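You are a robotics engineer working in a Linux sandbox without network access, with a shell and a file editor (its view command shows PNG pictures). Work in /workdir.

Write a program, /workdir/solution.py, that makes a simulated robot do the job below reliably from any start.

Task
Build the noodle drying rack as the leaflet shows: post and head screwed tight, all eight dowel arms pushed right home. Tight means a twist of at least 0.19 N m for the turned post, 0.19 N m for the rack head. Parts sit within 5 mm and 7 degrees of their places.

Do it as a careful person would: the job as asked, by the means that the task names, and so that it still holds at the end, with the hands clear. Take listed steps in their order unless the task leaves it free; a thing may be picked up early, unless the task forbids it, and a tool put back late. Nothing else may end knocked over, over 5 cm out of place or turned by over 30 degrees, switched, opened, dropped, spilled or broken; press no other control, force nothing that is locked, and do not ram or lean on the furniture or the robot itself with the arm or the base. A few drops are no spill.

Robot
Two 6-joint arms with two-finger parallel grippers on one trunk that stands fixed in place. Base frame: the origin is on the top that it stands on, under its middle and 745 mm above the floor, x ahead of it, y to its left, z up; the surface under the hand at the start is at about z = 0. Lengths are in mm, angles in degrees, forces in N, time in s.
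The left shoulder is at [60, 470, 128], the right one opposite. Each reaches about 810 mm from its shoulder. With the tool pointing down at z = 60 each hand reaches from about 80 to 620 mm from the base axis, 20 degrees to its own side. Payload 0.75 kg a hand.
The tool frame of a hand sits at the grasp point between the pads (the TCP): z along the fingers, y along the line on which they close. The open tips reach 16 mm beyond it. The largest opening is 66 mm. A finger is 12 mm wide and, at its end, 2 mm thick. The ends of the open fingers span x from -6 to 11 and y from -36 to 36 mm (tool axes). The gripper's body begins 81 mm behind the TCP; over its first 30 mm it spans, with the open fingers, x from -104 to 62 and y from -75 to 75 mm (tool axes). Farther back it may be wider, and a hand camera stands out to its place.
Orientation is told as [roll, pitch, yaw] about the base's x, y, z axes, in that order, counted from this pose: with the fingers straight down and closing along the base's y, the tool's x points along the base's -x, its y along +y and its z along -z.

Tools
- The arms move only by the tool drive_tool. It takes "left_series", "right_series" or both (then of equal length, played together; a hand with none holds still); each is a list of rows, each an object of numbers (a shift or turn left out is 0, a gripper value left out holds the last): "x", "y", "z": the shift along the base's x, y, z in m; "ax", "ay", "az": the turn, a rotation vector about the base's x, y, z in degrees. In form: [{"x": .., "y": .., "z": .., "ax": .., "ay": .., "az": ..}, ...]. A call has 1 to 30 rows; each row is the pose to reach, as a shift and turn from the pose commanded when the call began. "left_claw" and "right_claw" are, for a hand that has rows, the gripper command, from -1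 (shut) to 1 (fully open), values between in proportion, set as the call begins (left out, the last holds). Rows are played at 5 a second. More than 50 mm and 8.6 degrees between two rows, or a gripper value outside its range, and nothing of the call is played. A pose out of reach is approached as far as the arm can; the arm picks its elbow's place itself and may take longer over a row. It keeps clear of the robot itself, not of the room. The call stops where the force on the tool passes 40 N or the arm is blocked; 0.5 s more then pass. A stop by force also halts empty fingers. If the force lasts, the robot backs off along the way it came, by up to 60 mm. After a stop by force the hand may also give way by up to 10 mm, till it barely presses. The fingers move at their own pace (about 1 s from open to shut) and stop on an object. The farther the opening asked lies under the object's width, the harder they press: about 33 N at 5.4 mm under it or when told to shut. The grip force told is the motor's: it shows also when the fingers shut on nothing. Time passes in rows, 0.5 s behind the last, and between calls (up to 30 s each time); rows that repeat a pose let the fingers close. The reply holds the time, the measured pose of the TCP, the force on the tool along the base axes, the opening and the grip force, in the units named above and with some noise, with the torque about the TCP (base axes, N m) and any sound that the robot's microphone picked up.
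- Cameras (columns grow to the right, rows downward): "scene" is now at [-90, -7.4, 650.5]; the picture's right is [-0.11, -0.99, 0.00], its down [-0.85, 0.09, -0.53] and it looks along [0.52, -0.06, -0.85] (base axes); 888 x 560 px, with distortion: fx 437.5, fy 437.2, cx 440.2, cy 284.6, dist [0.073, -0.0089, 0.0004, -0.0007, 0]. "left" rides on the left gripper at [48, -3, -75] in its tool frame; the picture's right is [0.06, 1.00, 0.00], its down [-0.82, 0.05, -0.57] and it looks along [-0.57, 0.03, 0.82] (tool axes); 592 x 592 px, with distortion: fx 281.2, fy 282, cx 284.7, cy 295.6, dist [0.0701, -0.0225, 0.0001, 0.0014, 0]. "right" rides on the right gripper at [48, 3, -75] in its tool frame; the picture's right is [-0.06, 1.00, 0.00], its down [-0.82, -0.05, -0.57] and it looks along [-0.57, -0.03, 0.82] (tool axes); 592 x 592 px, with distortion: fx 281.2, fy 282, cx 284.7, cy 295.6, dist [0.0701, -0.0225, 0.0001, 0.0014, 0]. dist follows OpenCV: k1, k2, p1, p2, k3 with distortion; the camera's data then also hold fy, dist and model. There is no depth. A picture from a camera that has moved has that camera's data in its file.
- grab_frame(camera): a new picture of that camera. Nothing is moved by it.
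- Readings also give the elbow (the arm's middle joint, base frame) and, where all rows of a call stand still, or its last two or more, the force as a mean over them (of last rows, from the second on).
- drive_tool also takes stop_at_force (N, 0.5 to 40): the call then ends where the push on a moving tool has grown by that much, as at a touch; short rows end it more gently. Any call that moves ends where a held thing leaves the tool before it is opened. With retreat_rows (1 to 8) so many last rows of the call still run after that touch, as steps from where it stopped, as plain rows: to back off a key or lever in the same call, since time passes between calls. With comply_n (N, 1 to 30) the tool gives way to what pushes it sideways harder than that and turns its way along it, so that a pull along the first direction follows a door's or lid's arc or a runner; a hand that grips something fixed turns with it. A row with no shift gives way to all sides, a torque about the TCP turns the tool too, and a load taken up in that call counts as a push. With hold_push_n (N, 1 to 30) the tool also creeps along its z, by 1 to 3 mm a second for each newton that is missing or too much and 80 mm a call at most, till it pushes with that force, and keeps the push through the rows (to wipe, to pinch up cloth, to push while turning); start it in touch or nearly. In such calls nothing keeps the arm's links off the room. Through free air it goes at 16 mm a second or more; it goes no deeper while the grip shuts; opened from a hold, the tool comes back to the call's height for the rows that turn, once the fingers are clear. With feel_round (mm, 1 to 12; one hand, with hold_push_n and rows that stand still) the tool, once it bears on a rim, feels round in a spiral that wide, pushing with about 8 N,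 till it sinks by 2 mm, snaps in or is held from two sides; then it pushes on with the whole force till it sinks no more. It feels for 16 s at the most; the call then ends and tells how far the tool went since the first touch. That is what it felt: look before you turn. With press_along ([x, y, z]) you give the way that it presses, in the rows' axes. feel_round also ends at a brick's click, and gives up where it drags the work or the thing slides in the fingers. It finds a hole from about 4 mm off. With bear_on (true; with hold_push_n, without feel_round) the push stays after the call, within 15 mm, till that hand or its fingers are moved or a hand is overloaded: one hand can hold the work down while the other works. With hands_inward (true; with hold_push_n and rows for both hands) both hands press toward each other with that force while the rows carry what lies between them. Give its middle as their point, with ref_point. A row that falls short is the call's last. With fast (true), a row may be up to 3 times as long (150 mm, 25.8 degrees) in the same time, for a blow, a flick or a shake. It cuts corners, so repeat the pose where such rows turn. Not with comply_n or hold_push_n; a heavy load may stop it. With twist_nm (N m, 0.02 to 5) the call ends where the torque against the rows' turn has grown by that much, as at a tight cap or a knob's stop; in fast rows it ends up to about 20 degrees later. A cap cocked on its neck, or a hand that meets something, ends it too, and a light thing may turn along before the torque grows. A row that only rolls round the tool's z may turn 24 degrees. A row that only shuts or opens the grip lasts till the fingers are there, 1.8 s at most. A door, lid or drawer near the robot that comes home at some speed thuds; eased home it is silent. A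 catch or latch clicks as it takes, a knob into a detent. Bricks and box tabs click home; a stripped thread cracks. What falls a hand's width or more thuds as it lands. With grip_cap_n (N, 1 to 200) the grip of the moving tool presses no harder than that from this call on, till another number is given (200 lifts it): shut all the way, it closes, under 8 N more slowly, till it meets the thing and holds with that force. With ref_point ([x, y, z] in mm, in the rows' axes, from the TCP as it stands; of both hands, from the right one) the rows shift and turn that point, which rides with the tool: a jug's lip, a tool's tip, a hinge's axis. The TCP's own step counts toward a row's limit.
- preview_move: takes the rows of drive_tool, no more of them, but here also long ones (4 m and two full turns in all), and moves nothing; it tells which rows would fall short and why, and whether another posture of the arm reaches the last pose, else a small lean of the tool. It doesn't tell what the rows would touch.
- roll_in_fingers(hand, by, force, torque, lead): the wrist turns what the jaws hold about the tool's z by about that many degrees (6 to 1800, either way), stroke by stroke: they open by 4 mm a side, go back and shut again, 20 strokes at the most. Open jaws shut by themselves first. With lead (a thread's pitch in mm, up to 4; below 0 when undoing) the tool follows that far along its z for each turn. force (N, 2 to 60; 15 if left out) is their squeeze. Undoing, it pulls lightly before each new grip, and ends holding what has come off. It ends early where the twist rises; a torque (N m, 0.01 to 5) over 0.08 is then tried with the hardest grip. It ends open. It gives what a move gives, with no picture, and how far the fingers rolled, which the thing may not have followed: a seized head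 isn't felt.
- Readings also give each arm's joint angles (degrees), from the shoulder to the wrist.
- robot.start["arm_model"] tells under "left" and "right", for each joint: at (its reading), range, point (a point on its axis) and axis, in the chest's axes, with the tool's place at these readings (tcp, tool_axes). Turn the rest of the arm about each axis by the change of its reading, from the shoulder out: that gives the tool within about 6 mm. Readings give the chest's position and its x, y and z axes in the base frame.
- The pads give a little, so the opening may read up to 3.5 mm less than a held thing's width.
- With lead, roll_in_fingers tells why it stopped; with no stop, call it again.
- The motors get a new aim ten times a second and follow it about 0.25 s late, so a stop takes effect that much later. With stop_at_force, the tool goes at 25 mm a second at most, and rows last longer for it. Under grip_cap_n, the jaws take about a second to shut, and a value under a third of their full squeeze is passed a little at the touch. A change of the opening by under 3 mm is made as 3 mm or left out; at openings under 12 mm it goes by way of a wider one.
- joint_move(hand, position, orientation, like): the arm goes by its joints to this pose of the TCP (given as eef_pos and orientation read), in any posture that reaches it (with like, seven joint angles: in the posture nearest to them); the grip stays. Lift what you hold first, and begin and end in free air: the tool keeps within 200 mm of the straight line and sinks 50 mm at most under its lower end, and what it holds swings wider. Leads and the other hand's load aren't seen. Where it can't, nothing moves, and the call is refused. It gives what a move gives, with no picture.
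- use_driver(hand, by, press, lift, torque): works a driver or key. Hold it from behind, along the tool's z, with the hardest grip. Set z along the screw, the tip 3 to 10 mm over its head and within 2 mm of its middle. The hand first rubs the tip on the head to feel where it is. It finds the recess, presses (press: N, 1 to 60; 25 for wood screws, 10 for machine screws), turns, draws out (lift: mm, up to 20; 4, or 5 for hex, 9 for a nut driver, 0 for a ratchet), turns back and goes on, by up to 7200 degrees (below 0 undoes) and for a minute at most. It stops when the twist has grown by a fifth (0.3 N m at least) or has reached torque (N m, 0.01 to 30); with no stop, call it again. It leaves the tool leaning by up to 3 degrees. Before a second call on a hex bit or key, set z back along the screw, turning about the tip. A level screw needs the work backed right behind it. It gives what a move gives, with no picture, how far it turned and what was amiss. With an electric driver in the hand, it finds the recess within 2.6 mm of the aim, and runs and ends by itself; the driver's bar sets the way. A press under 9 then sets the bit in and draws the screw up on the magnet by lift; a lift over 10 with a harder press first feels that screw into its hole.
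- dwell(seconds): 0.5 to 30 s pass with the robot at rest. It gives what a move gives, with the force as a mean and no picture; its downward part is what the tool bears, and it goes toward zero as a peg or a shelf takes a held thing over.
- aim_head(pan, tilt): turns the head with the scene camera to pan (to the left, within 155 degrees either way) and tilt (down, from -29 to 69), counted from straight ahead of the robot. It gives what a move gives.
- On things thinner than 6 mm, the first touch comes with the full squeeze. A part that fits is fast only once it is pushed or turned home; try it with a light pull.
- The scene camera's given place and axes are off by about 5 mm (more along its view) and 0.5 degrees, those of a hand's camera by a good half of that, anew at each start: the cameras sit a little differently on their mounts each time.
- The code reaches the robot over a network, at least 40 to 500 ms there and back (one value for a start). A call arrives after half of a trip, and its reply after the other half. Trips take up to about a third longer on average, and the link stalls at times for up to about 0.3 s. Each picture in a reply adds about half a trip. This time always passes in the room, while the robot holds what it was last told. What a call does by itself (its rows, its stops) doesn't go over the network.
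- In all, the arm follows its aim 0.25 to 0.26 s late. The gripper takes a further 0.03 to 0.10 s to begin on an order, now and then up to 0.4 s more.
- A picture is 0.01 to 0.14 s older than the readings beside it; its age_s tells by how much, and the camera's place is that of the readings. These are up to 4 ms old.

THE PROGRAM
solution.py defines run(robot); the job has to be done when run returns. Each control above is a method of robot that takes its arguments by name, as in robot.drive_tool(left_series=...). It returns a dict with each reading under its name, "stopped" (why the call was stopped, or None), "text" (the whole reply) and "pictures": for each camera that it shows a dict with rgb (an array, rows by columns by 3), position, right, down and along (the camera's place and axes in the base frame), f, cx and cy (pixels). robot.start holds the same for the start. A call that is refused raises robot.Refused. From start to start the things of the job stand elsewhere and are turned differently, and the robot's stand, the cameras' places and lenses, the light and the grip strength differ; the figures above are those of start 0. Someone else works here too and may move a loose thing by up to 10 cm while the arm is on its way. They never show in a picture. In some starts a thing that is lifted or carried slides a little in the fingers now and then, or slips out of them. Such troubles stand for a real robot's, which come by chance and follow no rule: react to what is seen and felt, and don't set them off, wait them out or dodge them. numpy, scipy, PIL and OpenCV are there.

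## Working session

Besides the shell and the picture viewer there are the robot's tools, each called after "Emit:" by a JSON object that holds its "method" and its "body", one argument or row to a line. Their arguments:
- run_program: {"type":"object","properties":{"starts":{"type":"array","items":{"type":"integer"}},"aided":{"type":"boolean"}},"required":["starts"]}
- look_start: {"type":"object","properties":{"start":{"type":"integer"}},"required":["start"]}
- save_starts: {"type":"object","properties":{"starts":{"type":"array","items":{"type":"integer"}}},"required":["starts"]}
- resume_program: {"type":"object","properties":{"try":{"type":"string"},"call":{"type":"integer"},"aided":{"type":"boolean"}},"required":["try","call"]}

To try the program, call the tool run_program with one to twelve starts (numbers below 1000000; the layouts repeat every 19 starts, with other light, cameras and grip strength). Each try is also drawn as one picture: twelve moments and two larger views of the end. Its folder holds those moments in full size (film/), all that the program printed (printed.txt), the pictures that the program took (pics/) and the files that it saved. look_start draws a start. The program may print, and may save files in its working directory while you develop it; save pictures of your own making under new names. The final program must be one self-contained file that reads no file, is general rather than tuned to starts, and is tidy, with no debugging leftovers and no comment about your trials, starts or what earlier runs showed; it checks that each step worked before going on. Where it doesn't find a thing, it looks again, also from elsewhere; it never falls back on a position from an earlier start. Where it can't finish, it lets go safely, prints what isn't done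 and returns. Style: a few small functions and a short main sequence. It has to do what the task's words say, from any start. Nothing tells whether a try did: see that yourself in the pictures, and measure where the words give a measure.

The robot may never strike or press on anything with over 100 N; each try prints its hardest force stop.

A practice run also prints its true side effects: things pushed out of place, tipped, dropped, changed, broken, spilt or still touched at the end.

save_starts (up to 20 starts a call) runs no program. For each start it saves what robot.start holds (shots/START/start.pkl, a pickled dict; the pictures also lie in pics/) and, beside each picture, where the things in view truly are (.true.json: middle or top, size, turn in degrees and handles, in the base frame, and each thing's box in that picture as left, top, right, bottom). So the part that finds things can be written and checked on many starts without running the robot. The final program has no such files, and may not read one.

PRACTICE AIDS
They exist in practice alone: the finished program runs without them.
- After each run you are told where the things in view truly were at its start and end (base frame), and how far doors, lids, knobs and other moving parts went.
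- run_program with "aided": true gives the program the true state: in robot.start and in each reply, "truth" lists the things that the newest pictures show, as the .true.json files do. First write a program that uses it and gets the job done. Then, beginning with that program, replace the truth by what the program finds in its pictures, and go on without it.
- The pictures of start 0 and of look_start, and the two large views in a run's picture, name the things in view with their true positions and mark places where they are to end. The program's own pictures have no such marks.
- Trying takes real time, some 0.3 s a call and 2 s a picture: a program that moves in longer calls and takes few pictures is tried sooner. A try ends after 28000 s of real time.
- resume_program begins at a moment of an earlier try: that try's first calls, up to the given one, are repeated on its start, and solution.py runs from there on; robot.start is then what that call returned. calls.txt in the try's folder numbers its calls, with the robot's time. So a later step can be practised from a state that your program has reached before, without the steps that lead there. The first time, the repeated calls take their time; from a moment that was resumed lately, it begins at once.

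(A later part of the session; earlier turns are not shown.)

```bash
cd /workdir && sed -n 900,1440p solution.py
```

```text
class Bench:
    """The two arms, the scene camera, what they have found on the table and what has been done."""

    def __init__(self, robot):
        self.robot = robot
        self.arms = left, right = Arm(robot, "left"), Arm(robot, "right")
        left.other, right.other = right, left
        self.mount = Unknown([3, 3, 5, 0.5, 0.5, 0.5])
        self.view, self.rack, self.loose, self.clutter, self.spot = None, None, [], None, None
        self.tight, self.seated, self.misses = set(), set(), []

    def nearest(self, point):
        return min(self.arms, key=lambda arm: norm(arm.toward(point)))

    def look(self):
        return View(self.robot.grab_frame(camera="scene")["pictures"]["scene"], self.mount)

    def overview(self):
        for arm in self.arms:
            arm.park()
        return self.look()

    def search(self, finder, what):
        """What the finder gives for the first of several views of the hands from above that shows something."""
        for arm in self.arms:
            for x, y, facing in ((330, 330, -30), (250, 330, 100), (330, 200, -90), (200, 200, -170)):
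                arm.travel(hand_pose([x, arm.side * y, 350], arm.side * facing, -15))
                found = finder(arm.look())
                if found:
                    break
            arm.park()
            if found:
                return found
        raise Trouble(f"{what} is nowhere to be seen")

    def survey(self):
        """Finds the rack as it stands and the parts that lie about."""
        self.view = self.overview()
        feet = loose(self.view, FOOT) or self.search(lambda view: loose(view, FOOT), "the foot")
        self.rack = Rack(self.view, feet[0], self.seated)
        if self.rack.top.shape is HEAD and HEAD in self.seated:
            self.inspect()
        self.loose, self.clutter = loose_parts(self.view, self.rack.solids()), clutter(self.view)
        self.avoid()
        return self.rack

    def avoid(self, but=None):
        """Has the arms keep clear of everything but one part."""
        skins = [apply(part.pose, part.shape.skin) for part in self.rack.solids() + self.loose if part is not but]
        obstacles = cKDTree(np.concatenate([MAST, self.clutter, *skins]))
        for arm in self.arms:
            arm.obstacles = obstacles

    def inspect(self):
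        """Adds a look at the rack from either side, which shows how far in each dowel is."""
        views = [self.view]
        for arm in self.arms:
            arm.travel(hand_pose(self.rack.foot.at(400) + Y * arm.side * 130, -arm.side * 90, 25), OPEN)
            views.append(arm.look())
            arm.park()
        fit(views, self.rack.features(), [view.play for view in views[1:]], reaches=(10, 6, 4, 3))
        self.rack.find_spokes(views)


def calibrate(bench):
    """Fits the arms' joint offsets and the cameras' mounts to pictures of the parts from several sides."""
    for unknown in [bench.mount] + [u for arm in bench.arms for u in arm.unknowns]:
        unknown.value[:] = 0
    views = [bench.overview()]
    parts = loose_parts(views[0])
    if len(parts) < 4:
        raise Trouble("too few parts are to be seen")
    for arm in bench.arms:
        for x, y, z, facing, lean in VIEWPOINTS:
            arm.travel(hand_pose([x, arm.side * y, z], arm.side * facing, lean))
            views.append(arm.look())
        arm.park()
        aim(arm, views[-len(VIEWPOINTS):], parts)
        fit(views, parts, [u for view in views for u in view.unknowns], reaches=(16, 10, 7, 5))
    fit(views, parts, [u for view in views for u in view.unknowns], reaches=(6, 4, 3, 2, 2))
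    borne_out = [max(support(view, part) for part in parts) for view in views]
    return np.median(borne_out) > 0.7 and max(norm(view.play.value[:3]) for view in views[1:]) < 3


# ---------------------------------------------------------------- picking up

APPROACH = 220
WIDTH = {POST: 30, HEAD: 32, DOWEL: 12}
OPENING = {POST: 54, HEAD: 54, DOWEL: 27}


def grasp_at(height, lean, back=0):
    """The tool's pose in a part's axes: across the axis, leaning toward the part's first end."""
    return backed(from_axes(Z * height, [Z, -Y, X]) @ motion(turn=-Y * lean), back)


def grasps(arm, part):
    """The ways to take a part: a cost, the part's pose turned about its axis or end for end, and the grasp on it."""
    if part.shape is HEAD:
        for cost, facing in enumerate((50, 80, 20, 110, -10, 140)):
            turn = 180 - arm.side * facing - bearing(part.pose[:3, 0])
            yield cost, motion(turn=Z * turn), grasp_at(52.5, 120)
        return
    height, deepest, headroom = (105, 15, 22) if part.shape is POST else (100, 10, 15 if part.middle[2] > 13 else 7)
    for roll in (0, 15, -15, 30, -30, 42, -42):
        sin, cos = np.abs(heading(roll)[1::-1])
        depth = min(deepest, (headroom - (OPENING[part.shape] / 2 + 1) * sin) / cos)
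        for cost, lean in enumerate((20, 30, 10, 45) if depth > 0.28 * WIDTH[part.shape] else ()):
            back = 16 - (depth - 6 * heading(lean)[1]) / heading(lean)[0]
            for flip in (0, 180) if part.shape is DOWEL else (0,):
                turned = motion(turn=Z * roll) @ swing(Z * part.shape.length / 2, X * flip)
                yield cost + abs(roll) / 10, turned, grasp_at(height, lean, back)


def best_grasp(bench, arm, part):
    """The way to take a part that leaves the arm most room and has not failed yet, with its merit."""
    def margins(goal, held):
        yield arm.ease(goal)
        for back in np.linspace(APPROACH, 0, 9):
            pose = arm.within_reach(backed(goal, back))
            yield min(12, arm.ease(pose) + 6) - norm(turn_of(pose @ inv(goal))) / 8
            yield arm.room(arm.posture(pose), OPENING[part.shape], part.shape if back > 50 else None, held) + 4

    bench.avoid(but=part)
    best = (-60, None, None)
    for cost, turned, grasp in sorted(grasps(arm, part), key=lambda way: way[0]):
        goal = part.pose @ turned @ grasp
        cost += goal[:3, 0] @ arm.toward(part.middle) > 0
        for miss in bench.misses:
            cost += 3 * (norm(miss[:3, 3] - part.middle) < 45) + 6 * (norm((goal - miss)[:3] * [50, 50, 50, 1]) < 25)
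        merit = 12 - cost
        for margin in margins(goal, inv(grasp)) if merit > best[0] else ():
            merit = min(merit, margin - cost)
            if merit <= best[0]:
                break
        if merit > best[0]:
            best = (merit, turned, grasp)
    return best


def relocate(arm, part, around=(), earlier=()):
    """Finds a part anew in a picture of the hand's camera."""
    view = arm.look()
    fit([*earlier, view], [part, *around], reaches=(18, 12, 7, 4, 3, 2))
    if support(view, part) < 0.35:
        raise Trouble(f"the {part.shape.name} is not where it was")


def close_in(arm, part, grasp, stops, around=()):
    """Brings the open hand along its fingers to a grasp on a part, and looks again at each stop."""
    for back in stops:
        arm.settle(arm.within_reach(backed(part.pose @ grasp, back)), 4)
        relocate(arm, part, around)
    arm.settle(arm.within_reach(backed(part.pose @ grasp, 24)), 2.5)
    arm.move(backed(part.pose @ grasp, 6), 4)
    if (inv(part.pose @ grasp) @ arm.pose)[2, 3] < -12:
        raise Trouble(f"something keeps the fingers from the {part.shape.name}")
    arm.settle(backed(part.pose @ grasp, 6), 1.5)
    arm.press(part.pose @ grasp)


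def shut_on(arm, shape, width):
    arm.grip(0)
    if not -4.5 < arm.width - width < 2:
        raise Trouble(f"the {arm.name} hand has not got the {shape.name}")


def take(bench, arm, part):
    """Picks up a loose part, which need not lie flat on the table, and draws it back along the fingers."""
    shape = part.shape
    for spread in ([5, 10, 10, 5, 5, 0.01], None):
        merit, turned, grasp = best_grasp(bench, arm, part)
        if grasp is None:
            raise Trouble(f"the {arm.name} hand cannot get at the {shape.name}")
        goal = part.pose @ turned @ grasp
        bench.misses.append(goal)
        arm.enter(backed(goal, APPROACH), OPENING[shape])
        if spread:
            part.accept(spread)
            relocate(arm, part, earlier=part.views)
            part.accept([1.5, 8, 8, 3, 1, 0.01] if shape is not HEAD else [8, 8, 1, 0.5, 0.5, 0.01])
            bench.misses.pop()
    close_in(arm, part, turned @ grasp, (80, 30))
    shut_on(arm, shape, WIDTH[shape])
    bench.misses.pop()
    bench.loose = [other for other in bench.loose if other is not part]
    arm.load, arm.held, arm.source = shape, inv(grasp), arm.pose
    arm.move(raised(backed(arm.pose, 10), 12), 8)
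    arm.leave()


def release(arm, opening):
    """Opens the hand and draws it back along its fingers."""
    arm.let_go(opening)
    arm.move(arm.within_reach(backed(arm.pose, 35)))


def put_back(arm):
    """Returns the load to where it lay, along an arc about its low end if it has swung in the fingers."""
    source, across, axis = arm.source, arm.source[:3, 1], (arm.source @ arm.held)[:3, 2]
    up = unit(Z - across * across[2])
    rise = 0 if arm.load is HEAD else axis @ up
    level = unit(axis - up * rise) * np.sign(rise)
    arc = [arm.within_reach(motion(100 * (np.sin(angle) * up + (np.cos(angle) - 1) * level)) @ source)
           for angle in np.linspace(np.arcsin(abs(rise)) + 0.2, 0, 3 + int(8 * abs(rise)))]
    arm.leave()
    arm.enter(backed(source, APPROACH))
    arm.settle(arc[0], 4)
    arm.source = None
    for pose in arc[1:]:
        arm.press(pose)
    release(arm, OPENING[arm.load])


# ---------------------------------------------------------------- fitting together

def sight(bench, arm):
    """Finds from new pictures just where the rack stands and how the load sits in the fingers."""
    scene, view, rack = bench.look(), arm.look(), bench.rack
    fit([scene], rack.features(), reaches=(14, 8, 5, 3))
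    guesses = [Held(view, slide, 0, rack.top) for slide in (0, -11, 11, -22, 22)]
    guesses += [Held(view, 0, turn, rack.top) for turn in (-14, 14, 28, 42, 56, 70)]
    for load in guesses:
        view.play.value[:] = 0
        fit([view], [load], [view.play], reaches=(20, 12, 7, 4))
        fit([scene, view], [load], [view.play], reaches=(7, 4, 3, 2))
        load.support = support(view, load) + support(scene, load)
    load = max(guesses, key=lambda load: load.support + 0.06 * (load is guesses[0]))
    fit([scene, view], [load, *rack.features()], [view.play], reaches=(8, 5, 3, 2, 2))
    if support(view, load) + support(scene, load) < 0.7:
        raise Trouble(f"the {load.shape.name} does not sit in the {arm.name} hand as it should")
    arm.held = inv(arm.pose) @ load.pose
    if max(support(scene, part) for part in rack.parts) < 0.35:
        raise Trouble("the rack is not where it was")


def before(arm, socket, gap):
    """The tool's pose at which the load's end is so far in front of a socket."""
    return socket @ motion(Z * gap) @ inv(arm.held)


def offset_from(arm, socket):
    """How far the load's end is beside a socket's axis, and how far in front of it."""
    x, y, z = (inv(socket) @ arm.pose @ arm.held)[:3, 3]
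    return np.hypot(x, y), z


def line_up(bench, arm, socket, gap):
    """Holds the load still in front of a socket (a function, for the rack may turn out to stand elsewhere)."""
    for _ in range(4):
        goal = before(arm, socket(), gap)
        if arm.ease(goal) < -5 or arm.room(arm.posture(goal), arm.width) < -5:
            raise Trouble(f"the {arm.load.name} has turned too far in the {arm.name} hand")
        arm.settle(goal, 3, arm.held[:3, 3])
        sight(bench, arm)
        if offset_from(arm, socket())[0] < 8:
            return


def plug(bench, arm, socket, gap, depth):
    """Guides the load's end into a socket in short steps, and looks whether it went in. Gives how deep it is."""
    line_up(bench, arm, socket, gap)
    arm.way_out.append(arm.pose)
    for aside in np.r_[np.zeros((2, 3)), circle(1.8, 6)[[0, 2, 4, 1, 3, 5]]]:
        line_up(bench, arm, socket, 16)
        target = socket() @ motion(aside)
        for step in (12, 9, 6, 3.5):
            arm.move(before(arm, target, step), 5)
        for _ in range(3):
            if offset_from(arm, target)[0] > 1:
                arm.move(before(arm, target, 3.5), 1)
        for step in np.linspace(3.5, -depth, 4)[1:]:
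            arm.press(before(arm, target, step))
        sight(bench, arm)
        beside, ahead = offset_from(arm, socket())
        if beside < 4.5 and ahead < -2.5:
            arm.source, arm.way_out = None, arm.way_out[:-1]
            return -ahead
    raise Trouble(f"the {arm.load.name} does not go into its place")


# ---------------------------------------------------------------- foot, post and head

STUD = 13.5
TOP_GRIP = {FOOT: (42, 8), POST: (176, 38), HEAD: (51, 32)}
WEIGHT = {FOOT: 3, POST: 3.5, HEAD: 4}
TIGHT = 0.4


def room_at(points, parts):
    """How far the foot's rim would be from the other parts and from the dowels' rests."""
    room = np.full(len(points), 40.0)
    for part in parts:
        axis = np.linspace(part.at(0), part.at(part.shape.length), 12)[:, :2]
        margin = 22 if part.shape is DOWEL else part.shape.radius
        room = np.minimum(room, norm(points[:, None, :2] - axis, axis=2).min(axis=1) - margin - FOOT.radius)
    return room


def is_handy(bench, point, slack=0):
    """Whether a rack there has its arms clear of the mast, and its top within reach of both hands."""
    near, far = sorted(norm(arm.toward(point)) for arm in bench.arms)
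    return point[0] > 212 - slack and near < 478 + slack and far < 560 + slack


def reach_for_top(bench, turn):
    """Brings the nearer hand round the rack's top from above, ready to turn it by so much. Gives that arm."""
    rack, part = bench.rack, bench.rack.top
    arm = bench.nearest(part.at(0))
    height, width = TOP_GRIP[part.shape]
    goal = arm.within_reach(hand_pose(part.at(height), bearing(arm.toward(part.at(0))) - turn / 2))
    arm.enter(raised(goal, 190 if part is rack.foot else 80), width + 24)
    close_in(arm, part, inv(part.pose) @ goal, (80, 30) if part is rack.foot else (45,),
             [other for other in rack.solids() if other is not part])
    return arm


def carry_rack(bench, turn=0):
    """Lifts the rack by its top and sets it down on its spot, turned by so much."""
    rack, arm = bench.rack, reach_for_top(bench, turn)
    here, width = rack.foot.at(0) * [1, 1, 0], TOP_GRIP[rack.top.shape][1]
    free = room_at(np.linspace(here, bench.spot), bench.loose).min() > 0
    height = 3 if norm(here - bench.spot) < 25 else 8 if free else 70
    shut_on(arm, rack.top.shape, width)
    start = arm.pose
    end = motion(bench.spot, Z * turn) @ motion(-here) @ start
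    arm.way_out = [arm.within_reach(raised(start, 90))]
    for pose in (raised(start, height), raised(end, height)):
        arm.press(pose, Z * WEIGHT[rack.top.shape])
    arm.press(end)
    release(arm, width + 24)
    arm.way_out = [arm.within_reach(raised(end, 90))]


def place_foot(bench):
    """Chooses the spot where the rack is to be built, and brings the foot there. Tells whether it is there."""
    here = bench.spot = bench.survey().foot.at(0) * [1, 1, 0]
    if is_handy(bench, here, 5):
        return True
    spots = np.array([[x, y, 0] for x in range(214, 300, 4) for y in range(-68, 70, 4)], float)
    spots = spots[[is_handy(bench, spot) for spot in spots]]
    bench.spot = spots[np.argmax(room_at(spots, bench.loose) - 0.1 * norm(spots - here, axis=1))]
    carry_rack(bench)
    return False


def set_on_stud(bench, shape):
    """Fetches the post or the head, lowers it onto the rack's stud and lets go once it has dropped over it."""
    def stud(yaw):
        return motion(bench.rack.top.at(0) * [1, 1, 0] + Z * (SEAT[shape] + STUD), Z * yaw)

    def suits(yaw):
        high, low = (before(arm, stud(yaw), gap) for gap in (50, -10))
        return min(arm.ease(high), arm.ease(low)) - abs(wrap(bearing(low[:3, 2]) + arm.side * 100)) / 20

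    found = [part for part in bench.loose if part.shape is shape]
    part = (found or bench.search(lambda view: loose(view, shape), "the " + shape.name))[0]
    arm = bench.nearest(part.middle)
    take(bench, arm, part)
    yaw = max(range(0, 360, 10), key=suits)
    arm.enter(before(arm, stud(yaw), 110 if shape is POST else 45))
    depth = plug(bench, arm, lambda: stud(yaw), 28, 14)
    arm.way_out = [arm.within_reach(raised(backed(arm.pose, 105), 20))] * (shape is POST)
    arm.press(before(arm, stud(yaw), -depth))
    release(arm, 60)


def screw_tight(bench):
    """Turns the top part down its stud, stroke by stroke, till it resists with more than enough twist."""
    shape, arm = bench.rack.top.shape, reach_for_top(bench, -270)
    height, width = TOP_GRIP[shape]
    facing, level, seated = bearing(-arm.pose[:3, 0]), SEAT[shape] + height, False

    def upright(z, facing):
        return hand_pose([*arm.pose[:2, 3], z], facing)

    for stroke in range(14):
        shut_on(arm, shape, width)
        z = level + max(0, 5 - stroke)
        arm.press(upright(z, facing), -Z * (10 if seated else 6))
        twists = [0, 0]
        while seated and len(twists) < 17 and min(twists[-2:]) < TIGHT:
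            arm.roll(4, 4)
            twists.append(arm.twist)
        tight = min(twists[-2:]) > 0.8 * TIGHT
        if not tight:
            seated = bool(arm.roll(270 - 4 * (len(twists) - 2), 18, twist_nm=0.12)) or stroke > 8
        arm.press(upright(z, bearing(-arm.pose[:3, 0])))
        if tight:
            release(arm, width + 24)
            return
        arm.grip(width + 14)
        arm.roll(30 - (facing - bearing(-arm.pose[:3, 0]) + 30) % 360, 23)
        if seated:
            arm.confirm()
    raise Trouble(f"the {shape.name} does not get tight")


def mount(bench, shape, below):
    """Does what comes next to get a part screwed tight onto the one below. Tells whether it is."""
    rack = bench.survey()
    if rack.top.shape not in (shape, below):
        raise Trouble(f"the {below.name} is not the top of the rack")
    if rack.top.shape is shape and shape in bench.tight and rack.top.at(0)[2] < SEAT[shape] + 3:
        bench.seated.add(shape)
    elif rack.top.shape is shape:
        screw_tight(bench)
        bench.tight.add(shape)
    elif is_handy(bench, rack.foot.at(0), 12):
        set_on_stud(bench, shape)
    else:
        carry_rack(bench)
    return shape in bench.seated


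# ---------------------------------------------------------------- dowels

def choose_dowel(bench, arm):
    """The dowel that this arm should take: on its own side, and near the rack while few arms stand out over it."""
    centre = bench.rack.foot.middle
    dowels = sorted(bench.loose, key=lambda dowel: -arm.side * dowel.middle[1])
    own = [dowel for dowel in dowels[:(len(dowels) + 1) // 2] if arm.side * (dowel.middle - centre)[1] > -50]
    merits = []
    for dowel in sorted(dowels, key=lambda dowel: (dowel not in own, norm(dowel.middle - centre))):
        merits.append((best_grasp(bench, arm, dowel)[0], dowel))
        if merits[-1][0] > 0:
            break
    return max(merits, key=lambda pair: pair[0])[1]


def insert_dowel(bench, arm, k):
    """Fetches a dowel and slides it into hole k. The hand keeps hold of it."""
    rack = bench.rack
    take(bench, arm, choose_dowel(bench, arm))
    arm.enter(raised(before(arm, rack.socket(k), 110), 40))
    plug(bench, arm, lambda: rack.socket(k), 45, 11)
    for depth in (16, 21):
        arm.press(before(arm, rack.socket(k), -depth))


def regrip_dowel(bench, arm, k):
    """Takes hold of the dowel that is already in hole k."""
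    spoke, grasp = bench.rack.spokes[k], grasp_at(100, 25, 9)
    spoke.accept([0.3, 0.3, 0.3, 1.5, 0.4, 0.01])
    arm.enter(backed(spoke.pose @ grasp, 110), OPENING[DOWEL])
    close_in(arm, spoke, grasp, (60, 30), bench.rack.parts)
    shut_on(arm, DOWEL, WIDTH[DOWEL])
    arm.load, arm.held = DOWEL, inv(grasp)


def push_home(bench, holes):
    """Pushes two opposite dowels at once, so that each hand backs the other, and lets go of them."""
    def push(gaps, force):
        drive({arm: arm.commands(arm.line(before(arm, socket, gaps[arm]), count=2) + arm.bend(-socket[:3, 2] * force))
               for arm, socket in sockets.items()})

    sockets = {arm: bench.rack.socket(k) for arm, k in holes.items()}
    for depth, force in ((HOLE_DEPTH, 0), (HOLE_DEPTH + 3, 4), (HOLE_DEPTH + 3, 8)):
        push(dict.fromkeys(sockets, -depth), force)
    push({arm: offset_from(arm, socket)[1] for arm, socket in sockets.items()}, 0)
    for arm in sockets:
        release(arm, OPENING[DOWEL])


def add_dowels(bench):
    """Turns the next pair of holes toward the hands, or fills it. Tells whether all dowels are home."""
    rack = bench.survey()
    if rack.top.shape is not HEAD:
        raise Trouble("the head is not to be seen on the post")
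    turns = [wrap(90 - bearing(rack.socket(k)[:3, 2]), 180) for k in range(4) if not rack.is_home(k)]
    if not turns:
        return True
    turn = min(turns, key=abs)
    if abs(turn) > 8 or not is_handy(bench, rack.foot.at(0), 10):
        carry_rack(bench, turn)
        return False
    holes = {arm: max(range(8), key=lambda k: arm.side * rack.socket(k)[1, 2]) for arm in bench.arms}
    empty = [arm for arm, k in holes.items() if k not in rack.spokes]
    if len(bench.loose) < len(empty):
        bench.loose += bench.search(lambda view: loose_dowels(view, rack.solids() + bench.loose), "a dowel")
    for arm in empty:
        insert_dowel(bench, arm, holes[arm])
    for arm in holes:
        if arm not in empty:
            regrip_dowel(bench, arm, holes[arm])
    push_home(bench, holes)
    return False


# ---------------------------------------------------------------- the job

def clear_hands(bench):
    """After trouble: what a hand carries goes back onto the table, and both hands go aside."""
    for arm in bench.arms:
        for _ in range(3):
            try:
                if arm.load and arm.source is not None:
                    put_back(arm)
                elif not arm.parked:
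                    release(arm, min(max(arm.width, 12) + 16, OPEN))
                arm.park()
                break
            except (Trouble, bench.robot.Refused) as trouble:
                print("Trouble:", trouble)


def persist(bench, step, rounds):
    """Repeats a step, which looks at the state of things and does what is missing, till it reports success."""
    for _ in range(rounds):
        try:
            if step(bench):
                return True
        except (Trouble, bench.robot.Refused) as trouble:
            print("Trouble:", trouble)
            clear_hands(bench)
    return False


STEPS = [("getting its bearings", calibrate, 3),
         ("moving the foot within reach", place_foot, 6),
         ("screwing on the post", lambda bench: mount(bench, POST, FOOT), 12),
         ("screwing on the head", lambda bench: mount(bench, HEAD, POST), 12),
         ("pushing in the dowels", add_dowels, 30)]


def run(robot):
    bench = Bench(robot)
    for i, (name, step, rounds) in enumerate(STEPS):
        if not persist(bench, step, rounds):
            clear_hands(bench)
            print("Not done:", ", ".join(name for name, _, _ in STEPS[i:]))
            return
    print("The rack is built.")
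```

Emit:
{"method": "run_program", "body": {
  "starts": [100,101,102,104,106,107]
}}

```text
start 100: the program ran to its end; ended at 1265 s after 796 calls; force stops 0; side effects: none; picture: runs/039_start100/film.png
truly, at the start (base frame, mm): noodle rack foot middle [251.0, -2.0, 20.0], turned 165.0 degrees; dowel arm middle [153.0, 306.0, 20.0], turned -34.0 degrees; dowel arm middle [129.0, 271.0, 20.0], turned -34.0 degrees; dowel arm middle [105.0, 235.0, 20.0], turned -34.0 degrees; dowel arm middle [80.0, 198.0, 20.0], turned -34.0 degrees; dowel arm middle [104.0, -214.0, 20.0], turned 0.0 degrees; dowel arm middle [103.0, -257.0, 20.0], turned 0.0 degrees; dowel arm middle [103.0, -300.0, 20.0], turned 0.0 degrees; dowel arm middle [103.0, -343.0, 20.0], turned 0.0 degrees; turned post middle [416.0, 236.0, 23.0], turned 24.0 degrees; rack head middle [270.0, -363.0, 28.0], turned 72.0 degrees; rack leaflet middle [491.0, -390.0, 133.0], turned -90.0 degrees; dowel rest middle [116.0, 252.0, 10.0], turned -124.0 degrees; dowel rest middle [103.0, -279.0, 10.0], turned -90.0 degrees
truly, at the end (base frame, mm): noodle rack foot middle [246.0, 25.0, 20.0], turned 48.0 degrees; dowel arm middle [246.0, 123.0, 214.0], turned 91.0 degrees; dowel arm middle [314.0, 96.0, 214.0], turned 46.0 degrees; dowel arm middle [345.0, 26.0, 214.0], turned 1.0 degrees; dowel arm middle [317.0, -44.0, 214.0], turned 136.0 degrees; dowel arm middle [175.0, 92.0, 214.0], turned -42.0 degrees; dowel arm middle [148.0, 22.0, 214.0], turned 2.0 degrees; dowel arm middle [179.0, -47.0, 214.0], turned -132.0 degrees; dowel arm middle [249.0, -74.0, 214.0], turned -88.0 degrees; turned post middle [246.0, 25.0, 121.0], turned -38.0 degrees; rack head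 middle [246.0, 25.0, 229.0], turned -44.0 degrees; fine semolina bag middle [515.0, 520.0, 85.0], turned -80.0 degrees; rack leaflet middle [491.0, -390.0, 133.0], turned -90.0 degrees
The rack is built.

start 101: the program ran to its end; ended at 1393 s after 825 calls; force stops 0; side effects: none; picture: runs/039_start101/film.png
truly, at the start (base frame, mm): noodle rack foot middle [252.0, 39.0, 20.0], turned 85.0 degrees; dowel arm middle [170.0, 320.0, 20.0], turned 11.0 degrees; dowel arm middle [179.0, 278.0, 20.0], turned 11.0 degrees; dowel arm middle [187.0, 236.0, 20.0], turned 11.0 degrees; dowel arm middle [196.0, 192.0, 20.0], turned 11.0 degrees; dowel arm middle [154.0, -215.0, 20.0], turned 18.0 degrees; dowel arm middle [167.0, -256.0, 20.0], turned 18.0 degrees; dowel arm middle [181.0, -297.0, 20.0], turned 18.0 degrees; dowel arm middle [195.0, -337.0, 20.0], turned 18.0 degrees; turned post middle [418.0, 305.0, 23.0], turned -128.0 degrees; rack head middle [346.0, -233.0, 28.0], turned -175.0 degrees; dowel rest middle [175.0, -277.0, 10.0], turned -72.0 degrees; dowel rest middle [183.0, 256.0, 10.0], turned -79.0 degrees; rack leaflet middle [536.0, -397.0, 133.0], turned -90.0 degrees
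truly, at the end (base frame, mm): noodle rack foot middle [252.0, 37.0, 20.0], turned -146.0 degrees; dowel arm middle [252.0, 136.0, 214.0], turned 90.0 degrees; dowel arm middle [182.0, 107.0, 214.0], turned -45.0 degrees; dowel arm middle [153.0, 37.0, 214.0], turned -180.0 degrees; dowel arm middle [183.0, -33.0, 214.0], turned 46.0 degrees; dowel arm middle [320.0, 108.0, 214.0], turned -134.0 degrees; dowel arm middle [350.0, 37.0, 214.0], turned 0.0 degrees; dowel arm middle [321.0, -33.0, 214.0], turned -45.0 degrees; dowel arm middle [252.0, -61.0, 214.0], turned -90.0 degrees; turned post middle [252.0, 37.0, 121.0], turned -151.0 degrees; rack head middle [252.0, 37.0, 229.0], turned -45.0 degrees; rack leaflet middle [536.0, -397.0, 133.0], turned -90.0 degrees; fine semolina bag middle [565.0, 520.0, 85.0], turned -80.0 degrees; dowel rest middle [173.0, -274.0, 10.0], turned -72.0 degrees
The rack is built.

start 102: the program ran to its end; ended at 1341 s after 877 calls; force stops 0; side effects: none; picture: runs/039_start102/film.png
truly, at the start (base frame, mm): noodle rack foot middle [227.0, 10.0, 20.0], turned 68.0 degrees; dowel arm middle [224.0, 349.0, 20.0], turned -22.0 degrees; dowel arm middle [208.0, 310.0, 20.0], turned -22.0 degrees; dowel arm middle [192.0, 270.0, 20.0], turned -22.0 degrees; dowel arm middle [174.0, 228.0, 20.0], turned -22.0 degrees; dowel arm middle [166.0, -178.0, 20.0], turned -9.0 degrees; dowel arm middle [159.0, -220.0, 20.0], turned -9.0 degrees; dowel arm middle [152.0, -263.0, 20.0], turned -9.0 degrees; dowel arm middle [146.0, -305.0, 20.0], turned -9.0 degrees; turned post middle [516.0, 237.0, 23.0], turned -16.0 degrees; rack head middle [400.0, -331.0, 28.0], turned -168.0 degrees; dowel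 rest middle [156.0, -242.0, 10.0], turned -99.0 degrees; rack leaflet middle [597.0, -395.0, 133.0], turned -89.0 degrees; dowel rest middle [199.0, 289.0, 10.0], turned -112.0 degrees
truly, at the end (base frame, mm): noodle rack foot middle [225.0, 27.0, 20.0], turned -65.0 degrees; dowel arm middle [223.0, 125.0, 214.0], turned 91.0 degrees; dowel arm middle [293.0, 100.0, 214.0], turned -133.0 degrees; dowel arm middle [324.0, 29.0, 214.0], turned -178.0 degrees; dowel arm middle [297.0, -40.0, 214.0], turned 137.0 degrees; dowel arm middle [153.0, 94.0, 214.0], turned -42.0 degrees; dowel arm middle [127.0, 23.0, 214.0], turned 3.0 degrees; dowel arm middle [158.0, -45.0, 214.0], turned 47.0 degrees; dowel arm middle [228.0, -71.0, 214.0], turned -89.0 degrees; turned post middle [225.0, 27.0, 121.0], turned -76.0 degrees; rack head middle [225.0, 27.0, 229.0], turned 91.0 degrees; dowel rest middle [199.0, 288.0, 10.0], turned -112.0 degrees; fine semolina bag middle [615.0, 520.0, 85.0], turned -80.0 degrees; rack leaflet middle [597.0, -395.0, 133.0], turned -89.0 degrees
Trouble: something keeps the fingers from the post
Trouble: the head is not where it was
Trouble: the dowel slipped out of the right hand
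The rack is built.

start 104: the program ran to its end; ended at 1299 s after 860 calls; force stops 0; side effects: none; picture: runs/039_start104/film.png
truly, at the start (base frame, mm): noodle rack foot middle [321.0, -138.0, 20.0], turned 1.0 degrees; dowel arm middle [274.0, 224.0, 20.0], turned -29.0 degrees; dowel arm middle [253.0, 186.0, 20.0], turned -29.0 degrees; dowel arm middle [233.0, 149.0, 20.0], turned -29.0 degrees; dowel arm middle [211.0, 109.0, 20.0], turned -29.0 degrees; dowel arm middle [217.0, -332.0, 20.0], turned 18.0 degrees; dowel arm middle [231.0, -373.0, 20.0], turned 18.0 degrees; dowel arm middle [244.0, -413.0, 20.0], turned 18.0 degrees; dowel arm middle [258.0, -454.0, 20.0], turned 18.0 degrees; turned post middle [565.0, 297.0, 23.0], turned 62.0 degrees; rack head middle [393.0, -388.0, 28.0], turned 179.0 degrees; dowel rest middle [243.0, 167.0, 10.0], turned -119.0 degrees; rack leaflet middle [591.0, -514.0, 133.0], turned -88.0 degrees; dowel rest middle [238.0, -394.0, 10.0], turned -72.0 degrees
truly, at the end (base frame, mm): noodle rack foot middle [220.0, -80.0, 20.0], turned 125.0 degrees; dowel arm middle [220.0, 18.0, 214.0], turned -90.0 degrees; dowel arm middle [122.0, -80.0, 214.0], turned 0.0 degrees; dowel arm middle [152.0, -10.0, 214.0], turned -46.0 degrees; dowel arm middle [152.0, -151.0, 214.0], turned 47.0 degrees; dowel arm middle [288.0, -9.0, 214.0], turned 47.0 degrees; dowel arm middle [318.0, -79.0, 214.0], turned -179.0 degrees; dowel arm middle [290.0, -149.0, 214.0], turned -44.0 degrees; dowel arm middle [220.0, -179.0, 214.0], turned -90.0 degrees; turned post middle [220.0, -80.0, 121.0], turned 97.0 degrees; rack head middle [220.0, -80.0, 229.0], turned 0.0 degrees; dowel rest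 middle [235.0, -394.0, 10.0], turned -70.0 degrees; rack leaflet middle [591.0, -514.0, 133.0], turned -88.0 degrees; fine semolina bag middle [615.0, 420.0, 85.0], turned -80.0 degrees
Trouble: the dowel is not where it was
The rack is built.

start 106: the program ran to its end; ended at 1678 s after 933 calls; force stops 0; side effects: none; picture: runs/039_start106/film.png
truly, at the start (base frame, mm): noodle rack foot middle [238.0, -7.0, 20.0], turned -163.0 degrees; dowel arm middle [246.0, 326.0, 20.0], turned -28.0 degrees; dowel arm middle [225.0, 288.0, 20.0], turned -28.0 degrees; dowel arm middle [205.0, 250.0, 20.0], turned -28.0 degrees; dowel arm middle [183.0, 210.0, 20.0], turned -28.0 degrees; dowel arm middle [222.0, -216.0, 20.0], turned -19.0 degrees; dowel arm middle [208.0, -257.0, 20.0], turned -19.0 degrees; dowel arm middle [194.0, -297.0, 20.0], turned -19.0 degrees; dowel arm middle [180.0, -338.0, 20.0], turned -19.0 degrees; turned post middle [498.0, 409.0, 23.0], turned 17.0 degrees; rack head middle [365.0, -265.0, 28.0], turned 168.0 degrees; dowel rest middle [201.0, -278.0, 10.0], turned -109.0 degrees; dowel rest middle [215.0, 268.0, 10.0], turned -118.0 degrees; rack leaflet middle [587.0, -414.0, 133.0], turned -89.0 degrees
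truly, at the end (base frame, mm): noodle rack foot middle [233.0, -21.0, 20.0], turned -57.0 degrees; dowel arm middle [234.0, 77.0, 215.0], turned 89.0 degrees; dowel arm middle [163.0, 48.0, 214.0], turned -45.0 degrees; dowel arm middle [134.0, -21.0, 214.0], turned 180.0 degrees; dowel arm middle [164.0, -92.0, 214.0], turned 46.0 degrees; dowel arm middle [303.0, 48.0, 214.0], turned -135.0 degrees; dowel arm middle [332.0, -23.0, 214.0], turned 179.0 degrees; dowel arm middle [302.0, -92.0, 214.0], turned 135.0 degrees; dowel arm middle [232.0, -120.0, 214.0], turned -91.0 degrees; turned post middle [233.0, -21.0, 121.0], turned 158.0 degrees; rack head middle [233.0, -21.0, 229.0], turned -45.0 degrees; rack leaflet middle [587.0, -414.0, 133.0], turned -89.0 degrees; fine semolina bag middle [615.0, 520.0, 85.0], turned -80.0 degrees; dowel rest middle [201.0, -277.0, 10.0], turned -109.0 degrees; dowel rest middle [215.0, 270.0, 10.0], turned -119.0 degrees
Trouble: the head slipped out of the right hand
The rack is built.

start 107: the program ran to its end; ended at 1385 s after 911 calls; force stops 0; side effects: none; picture: runs/039_start107/film.png
truly, at the start (base frame, mm): noodle rack foot middle [217.0, 10.0, 20.0], turned 136.0 degrees; dowel arm middle [182.0, 330.0, 20.0], turned -20.0 degrees; dowel arm middle [167.0, 290.0, 20.0], turned -20.0 degrees; dowel arm middle [152.0, 249.0, 20.0], turned -20.0 degrees; dowel arm middle [137.0, 207.0, 20.0], turned -20.0 degrees; dowel arm middle [186.0, -205.0, 20.0], turned -21.0 degrees; dowel arm middle [171.0, -245.0, 20.0], turned -21.0 degrees; dowel arm middle [155.0, -285.0, 20.0], turned -21.0 degrees; dowel arm middle [139.0, -325.0, 20.0], turned -21.0 degrees; turned post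 middle [415.0, 338.0, 23.0], turned 64.0 degrees; rack head middle [320.0, -270.0, 28.0], turned 180.0 degrees; rack leaflet middle [481.0, -376.0, 133.0], turned -89.0 degrees; dowel rest middle [163.0, -266.0, 10.0], turned -111.0 degrees; dowel rest middle [159.0, 269.0, 10.0], turned -110.0 degrees
truly, at the end (base frame, mm): noodle rack foot middle [213.0, 18.0, 20.0], turned -87.0 degrees; dowel arm middle [144.0, 89.0, 214.0], turned 134.0 degrees; dowel arm middle [114.0, 20.0, 214.0], turned 179.0 degrees; dowel arm middle [142.0, -51.0, 214.0], turned -135.0 degrees; dowel arm middle [213.0, -82.0, 214.0], turned 91.0 degrees; dowel arm middle [214.0, 118.0, 214.0], turned -90.0 degrees; dowel arm middle [282.0, 89.0, 214.0], turned -134.0 degrees; dowel arm middle [311.0, 18.0, 214.0], turned -179.0 degrees; dowel arm middle [282.0, -51.0, 214.0], turned 135.0 degrees; turned post middle [213.0, 18.0, 121.0], turned -177.0 degrees; rack head middle [213.0, 18.0, 229.0], turned -1.0 degrees; fine semolina bag middle [515.0, 520.0, 85.0], turned -80.0 degrees; rack leaflet middle [481.0, -376.0, 133.0], turned -89.0 degrees
The rack is built.
```

```bash
cd /workdir && ls runs | tail -8 && for s in 102 104 106; do echo == $s; cat runs/039_start$s/printed.txt; done; ls runs/039_start106 runs/039_start106/film; cat sumr.py
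```

```text
038_start3
038_start8
039_start100
039_start101
039_start102
039_start104
039_start106
039_start107
== 102
Trouble: something keeps the fingers from the post
Trouble: the head is not where it was
Trouble: the dowel slipped out of the right hand
The rack is built.
== 104
Trouble: the dowel is not where it was
The rack is built.
== 106
Trouble: the head slipped out of the right hand
The rack is built.
runs/039_start106:
calls.txt
film
film.png
pics
printed.txt
solution.py

runs/039_start106/film:
00_0s.png
01_150s.png
02_305s.png
03_560s.png
04_686s.png
05_1029s.png
06_1101s.png
07_1266s.png
08_1385s.png
09_1560s.png
10_1616s.png
11_1678s.png
import re,glob,sys,collections
for f in sorted(glob.glob(f'runs/{sys.argv[1]}_*/printed.txt'),key=lambda f:int(re.search(r'start(\d+)',f)[1])):
    L=open(f).read().split('\n'); kind=None; out=''; tr=[]; n=0
    for l in L:
        w=l.split(); m=re.match(r'\[(\d+)\]',l); n=m[1] if m else n
        if len(w)>3 and w[1]=='grasp': kind=w[3]
        if len(w)>3 and w[1]=='plugged': out+=kind[0].upper() if float(w[2])<4.5 and float(w[3])<-2.5 else kind[0]
        if l.startswith('Trouble'): tr.append(f'{n}:'+re.sub(r'a move was stopped: stopped in row \d+ | \(the readings.*|; the comm.*|the ','',l[9:]))
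    st=[l for l in L if l.startswith('== step')][-1].split(); pl=[l for l in L if 'plays' in l]
    print(f.split('/')[1],[l for l in L if l.startswith(('BUILT','Not done'))],'t',st[6],'cpu',st[8],'cal',len(pl),out,'push',sum(' push 8' in l for l in L),'strokes',sum(' stroke ' in l for l in L))
    for t in tr[:int(sys.argv[2]) if len(sys.argv)>2 else 8]: print('     ',t)
    if len(tr)>8: print('      ...',len(tr))
```

View /workdir/runs/039_start106/film.png

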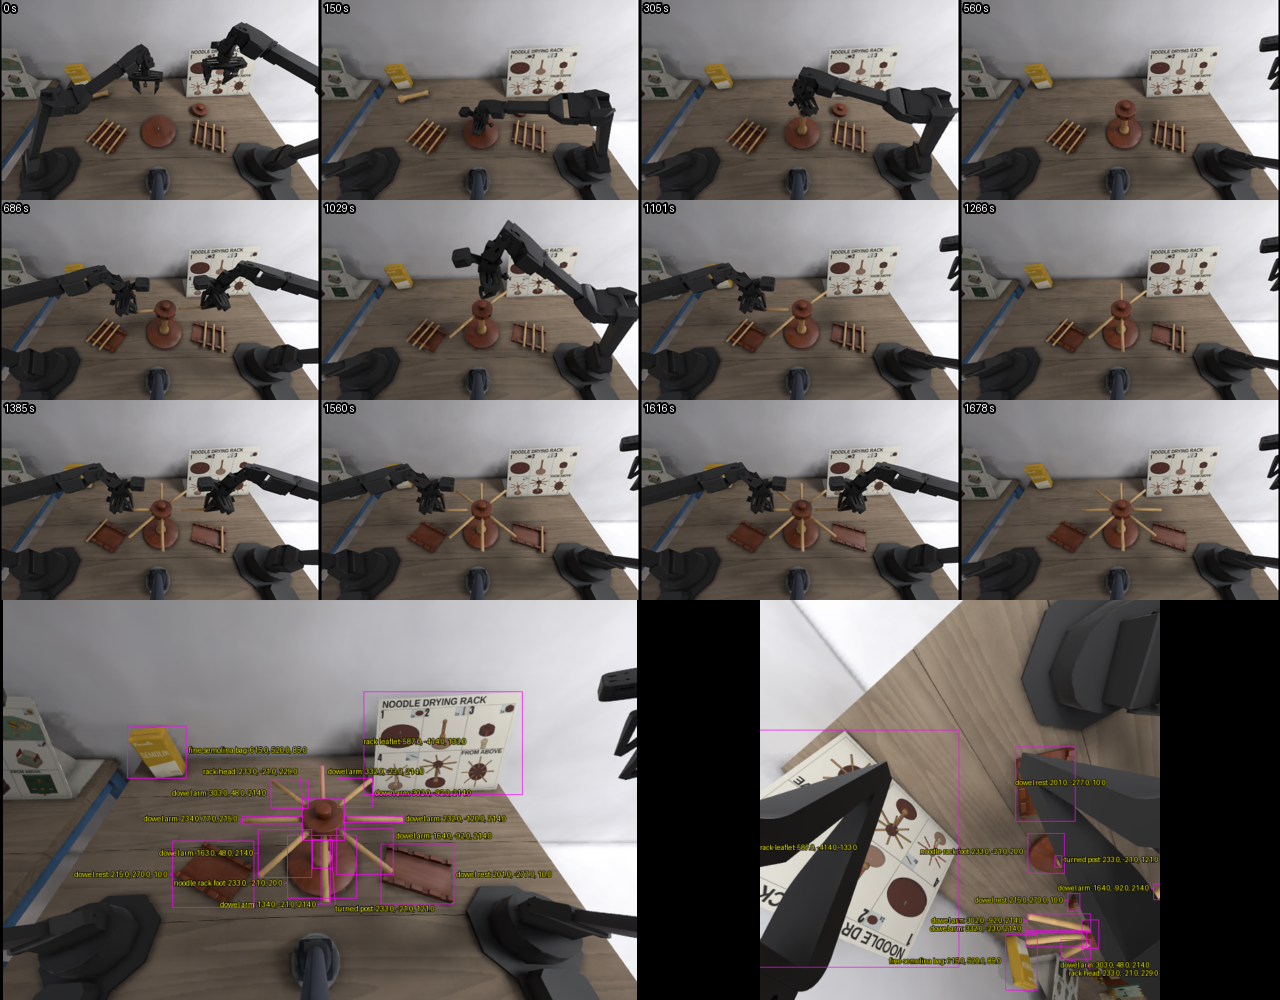

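```bash
cd /workdir && head -5 runs/039_start102/calls.txt | cut -c1-400; wc -l runs/039_start102/calls.txt; ls runs/039_start102/pics | wc -l; ls runs/039_start102/pics | sed -n 30,80p | tr '\n' ' '; echo; cat debug.py | head -80; cat mk.sh; cat build.py
```

```text
1 4.8 s drive_tool
2 5.6 s joint_move
3 9.8 s drive_tool
4 10.6 s joint_move
5 10.7 s grab_frame
877 runs/039_start102/calls.txt
338
050_right.png 056_right.json 056_right.png 059_right.json 059_right.png 063_right.json 063_right.png 067_scene.json 067_scene.png 072_left.json 072_left.png 074_left.json 074_left.png 091_scene.json 091_scene.png 092_scene.json 092_scene.png 096_left.json 096_left.png 102_left.json 102_left.png 104_left.json 104_left.png 114_scene.json 114_scene.png 118_left.json 118_left.png 122_left.json 122_left.png 125_left.json 125_left.png 142_scene.json 142_scene.png 143_left.json 143_left.png 146_scene.json 146_scene.png 147_left.json 147_left.png 150_scene.json 150_scene.png 151_left.json 151_left.png 159_scene.json 159_scene.png 160_left.json 160_left.png 168_scene.json 168_scene.png 173_left.json 173_left.png 
import numpy as np, pickle, time
np.set_printoptions(suppress=True,precision=1,linewidth=250)
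S=dict(n=0,step=0)
def dbg(*a):
    if len(a)==1:
        if not a[0]: return
        a=a[0] if isinstance(a[0],tuple) else a
    f=lambda x: round(float(x),2) if isinstance(x,(float,np.floating)) else [f(y) for y in x] if isinstance(x,list) else x
    print(f"[{S['n']}]",*[f(x) for x in a])
def dbg_checkpoint(bench):
    if 'spy' not in S: return
    pickle.dump((S['step'],bench),open(f"ck_{S['n']}.pkl",'wb')); print(f"== step {S['step']} call {S['n']} t {S.get('t')} cpu {time.process_time():.0f}")
class Spy:
    """counts calls, logs stops and changes of the truth"""
    def __init__(s,robot,n=0):
        s.r=robot; S['n']=n; S['spy']=1; s.start=robot.start; s.Refused=robot.Refused; s.seen={}; s.fresh=False; s.log(robot.start,True)
    def log(s,r,quiet=False):
        T=r.get('truth') or []
        hd=[t for t in T if t['name']=='rack head' and t['centre'][2]>150]
        for t in T:
            key=(t['name'],*t['centre'],t['yaw'],t['tilt'])
            old=s.seen.setdefault(t['name'],[])
            if any(max(abs(a-b) for a,b in zip(key[1:],o[1:]))<1.1 for o in old): continue
            if t['name'] in('dowel arm','dowel rest'): old.append(key)
            else: old[:]=[key]
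            extra=''
            if t['name']=='dowel arm' and hd and t['centre'][2]>150:
                d=np.array(t['centre'])-hd[0]['centre']; extra='r %.1f az %.0f'%(np.hypot(*d[:2]),np.degrees(np.arctan2(d[1],d[0])))
            if not quiet: print(f"[{S['n']}]      T",t['name'],[int(x) for x in t['centre']],'yaw',int(t['yaw']),'tilt',t['tilt'],[int(x) for x in t['foot_top_z']],extra)
    def __getattr__(s,k):
        if k.startswith('__'): raise AttributeError(k)
        f=getattr(s.r,k)
        def g(**a):
            S['n']+=1; r=f(**a); S['t']=r.get('time_s',S.get('t'))
            if k=='grab_frame': s.fresh=True; S['pic']=S.get('pic',0)+1; return r
            if s.fresh: s.log(r); s.fresh=False
            if r['stopped']: print(f"[{S['n']}]   !",r['stopped'][:150])
            for l in r['text'].split('\n'):
                if l and not l.startswith(('left','right','time_s','chest','head pan','stopped','truth','stops so far')): print(f"[{S['n']}]   ~",l[:160])
            return r
        return g
    def __reduce__(s): return (int,())
def devrun(robot,task,resume=None,upto=9):
    patch_views()
    if resume:
        first,bench=pickle.load(open(f'/workdir/runs/{resume[0]}/ck_{resume[1]}.pkl','rb')); robot=Spy(robot,resume[1]); bench.robot=robot
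        for a in bench.arms: a.robot=robot
        if not hasattr(bench,'spot'): bench.spot,bench.tight=np.array([268.,58,0]),set()
    else: first=0; bench=task.Bench(Spy(robot))
    for i,(name,step,rounds) in enumerate(task.STEPS):
        if i<first or i>upto: continue
        S['step']=i
        if not task.persist(bench,step,rounds):
            task.clear_hands(bench); print('Not done',name); return
    print('BUILT')
def dbg_dump(name,*objects):
    if 'spy' in S: pickle.dump(objects,open(f"d_{S['n']}_{name}.pkl",'wb'))
def patch_views():
    import core,glob
    from dev import loadpic
    init=core.View.__init__
    def __init__(s,picture,*a):
        init(s,picture,*a); s.index=S.get('pic',0)
    def __getstate__(s): return {k:v for k,v in s.__dict__.items() if k not in('rgb','tint','light')}
    def __setstate__(s,d):
        s.__dict__.update(d)
        if 'run' in S:
            f=[f for f in sorted(glob.glob(S['run']+'/pics/*.png'),key=lambda f:int(f.split('/')[-1].split('_')[0])) if '/000_' not in f][s.index-1]
            t=core.View.__new__(core.View); init(t,loadpic(f),None); s.rgb,s.tint,s.light,s.file=t.rgb,t.tint,t.light,f
    core.View.__init__,core.View.__getstate__,core.View.__setstate__=__init__,__getstate__,__setstate__
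def undump(run,pattern):
    import glob
    S['run']=glob.glob(f'/workdir/runs/{run}*')[0]
    fs=sorted(glob.glob(S['run']+f'/d_{pattern}.pkl'),key=lambda f:int(f.split('/d_')[-1].split('_')[0]))
    for f in fs: yield (f.split('/')[-1],*pickle.load(open(f,'rb')))
def shape_named(name):
    import core
    return getattr(core,name.upper())
def _patch_shapes():
    import core
#!/bin/bash
# mk.sh [run call]
if [ -n "$1" ]; then R=",resume=('$1',$2)"; fi
cat > /workdir/solution.py <<F
import sys; sys.path.insert(0,'/workdir')
import task, debug
def run(robot):
    debug.devrun(robot,task$R)
    print('-'*3200)
F
"""build.py: makes the single-file program final.py from core, arms and task."""
import ast, re, sys
def strip(src):
    tree=ast.parse(src); lines=src.split('\n'); drop=set()
    for n in ast.walk(tree):
        if isinstance(n,ast.ImportFrom) and n.module in('core','arms','debug'): drop|=set(range(n.lineno,n.end_lineno+1))
        elif isinstance(n,(ast.Expr,ast.Assign)) and lines[n.lineno-1].strip().startswith('dbg'): drop|=set(range(n.lineno,n.end_lineno+1))
    return '\n'.join(l for i,l in enumerate(lines,1) if i not in drop).strip('\n')
out='\n\n\n'.join(strip(open(f).read()) for f in('core.py','arms.py','task.py'))+'\n'
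assert 'dbg' not in out
ast.parse(out)
open(sys.argv[1] if len(sys.argv)>1 else 'final.py','w').write(out)
print(len(out.split('\n')),'lines; long:',[i for i,l in enumerate(out.split('\n'),1) if len(l)>120])
```

```bash
cd /workdir && grep -h -E "stroke|twist" runs/038_start10/printed.txt | cut -c1-220 | head -40; grep -n "dbg" task.py | head -50
```

```text
[137]   stroke 0 [256.6  39.2 205.2] False 0.05 -140 []
[143]   stroke 1 [254.8  41.  207. ] False 0.02 -140 []
[149]   stroke 2 [254.1  42.3 204.5] False 0.03 -140 []
[155]   stroke 3 [254.1  43.  204.5] False 0.07 -140 []
[161]   stroke 4 [252.8  44.  200.8] False 0.04 -139 []
[167]   stroke 5 [249.6  45.7 202.1] True -0.19 30 []
[178]   stroke 6 [249.6  48.7 198.8] True 0.42 112 [23. 20. 35. 41. 42.]
[241]   stroke 0 [248.2  47.4 257.1] False 0.01 -139 []
[247]   stroke 1 [248.8  46.9 257.1] False 0.05 -139 []
[253]   stroke 2 [250.1  46.1 253.8] False 0.06 -138 []
[259]   stroke 3 [252.4  45.9 256. ] False 0.05 -138 []
[265]   stroke 4 [250.   39.7 249.2] False 0.07 -138 []
[271]   stroke 5 [249.4  38.8 249.7] True -0.31 44 []
[280]   stroke 6 [252.6  39.1 252.6] True 0.43 122 [35. 41. 43.]
20:        dbg(('  rack', foot.at(0), *[support(view, p) for p in (foot, post, head)], post.at(0), head.at(0)))
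60:        dbg(('    spokes', self.top.at(0), [(round(bearing(self.socket(k)[:3, 2])), round(float(s.support), 2), round(float(s.offset.value[2]), 1)) for k, s in self.spokes.items()]))
144:        dbg_dump('survey', self.view, self.mount)
150:        dbg(('  loose', [(p.shape.name[0], *p.middle[:2].round().astype(int).tolist(), round(float(p.support), 2)) for p in self.loose]))
168:        dbg_dump('inspect', views, self.rack)
190:    dbg(('  calibrated', len(parts), (np.array(borne_out) * 100).round(), bench.mount.value, *[np.r_[a.offsets.value, a.base.value[:3]] for a in bench.arms]))
191:    dbg(('  plays', np.array([norm(v.play.value[:3]) for v in views[1:]]), [p.middle for p in parts[:3]]))
254:    dbg_dump('hover', view, part, around, earlier)
255:    dbg_before = part.middle
257:    dbg(('  hover', arm.name, part.shape.name, support(view, part), *[support(v, part) for v in earlier], part.middle, part.middle - dbg_before, 'pitch', np.degrees(np.arcsin(part.axis[2]))))
273:    dbg(('  closed in', (inv(part.pose @ grasp) @ arm.pose)[:3, 3]))
290:        dbg(('  grasp', arm.name, shape.name, merit, goal[:3, 3], 'z', goal[:3, 2] * 10, 'x', goal[:3, 0] * 10))
335:    dbg_dump('sight', scene, view, rack)
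345:    dbg(('    guesses', (np.array([g.support for g in guesses]) * 100).round()))
347:    dbg(('  sight', arm.name, (inv(arm.held) @ inv(arm.pose) @ load.pose)[:3, 3], turn_of(inv(arm.pose) @ load.pose @ inv(arm.held)), load.view.play.value, support(load.view, load), support(scene, load),
391:        dbg(('  guided', *offset_from(arm, target)))
394:        dbg(('  pressed', *offset_from(arm, target)))
397:        dbg(('  plugged', beside, ahead))
452:        dbg(('  carry', (arm.pose - pose)[:3, 3], arm.width))
454:    dbg(('  carry', (arm.pose - end)[:3, 3], arm.width))
467:    dbg(('  spot', bench.spot, room_at(bench.spot[None], bench.loose), room_at(np.linspace(here, bench.spot), bench.loose).min()))
487:    dbg(('  yaw', yaw, bearing(arm.pose[:3, 2]), arm.joints))
514:        dbg(('  stroke', stroke, arm.pose[:3, 3], seated, arm.twist, round(arm.joints[5]), (np.array(twists[2:]) * 100).round()))
553:        dbg(('    merit', arm.name, dowel.middle, merits[-1][0]))
584:        dbg(('    push', force, *[np.array(offset_from(arm, socket)) for arm, socket in sockets.items()]))
639:        dbg_checkpoint(bench)
```

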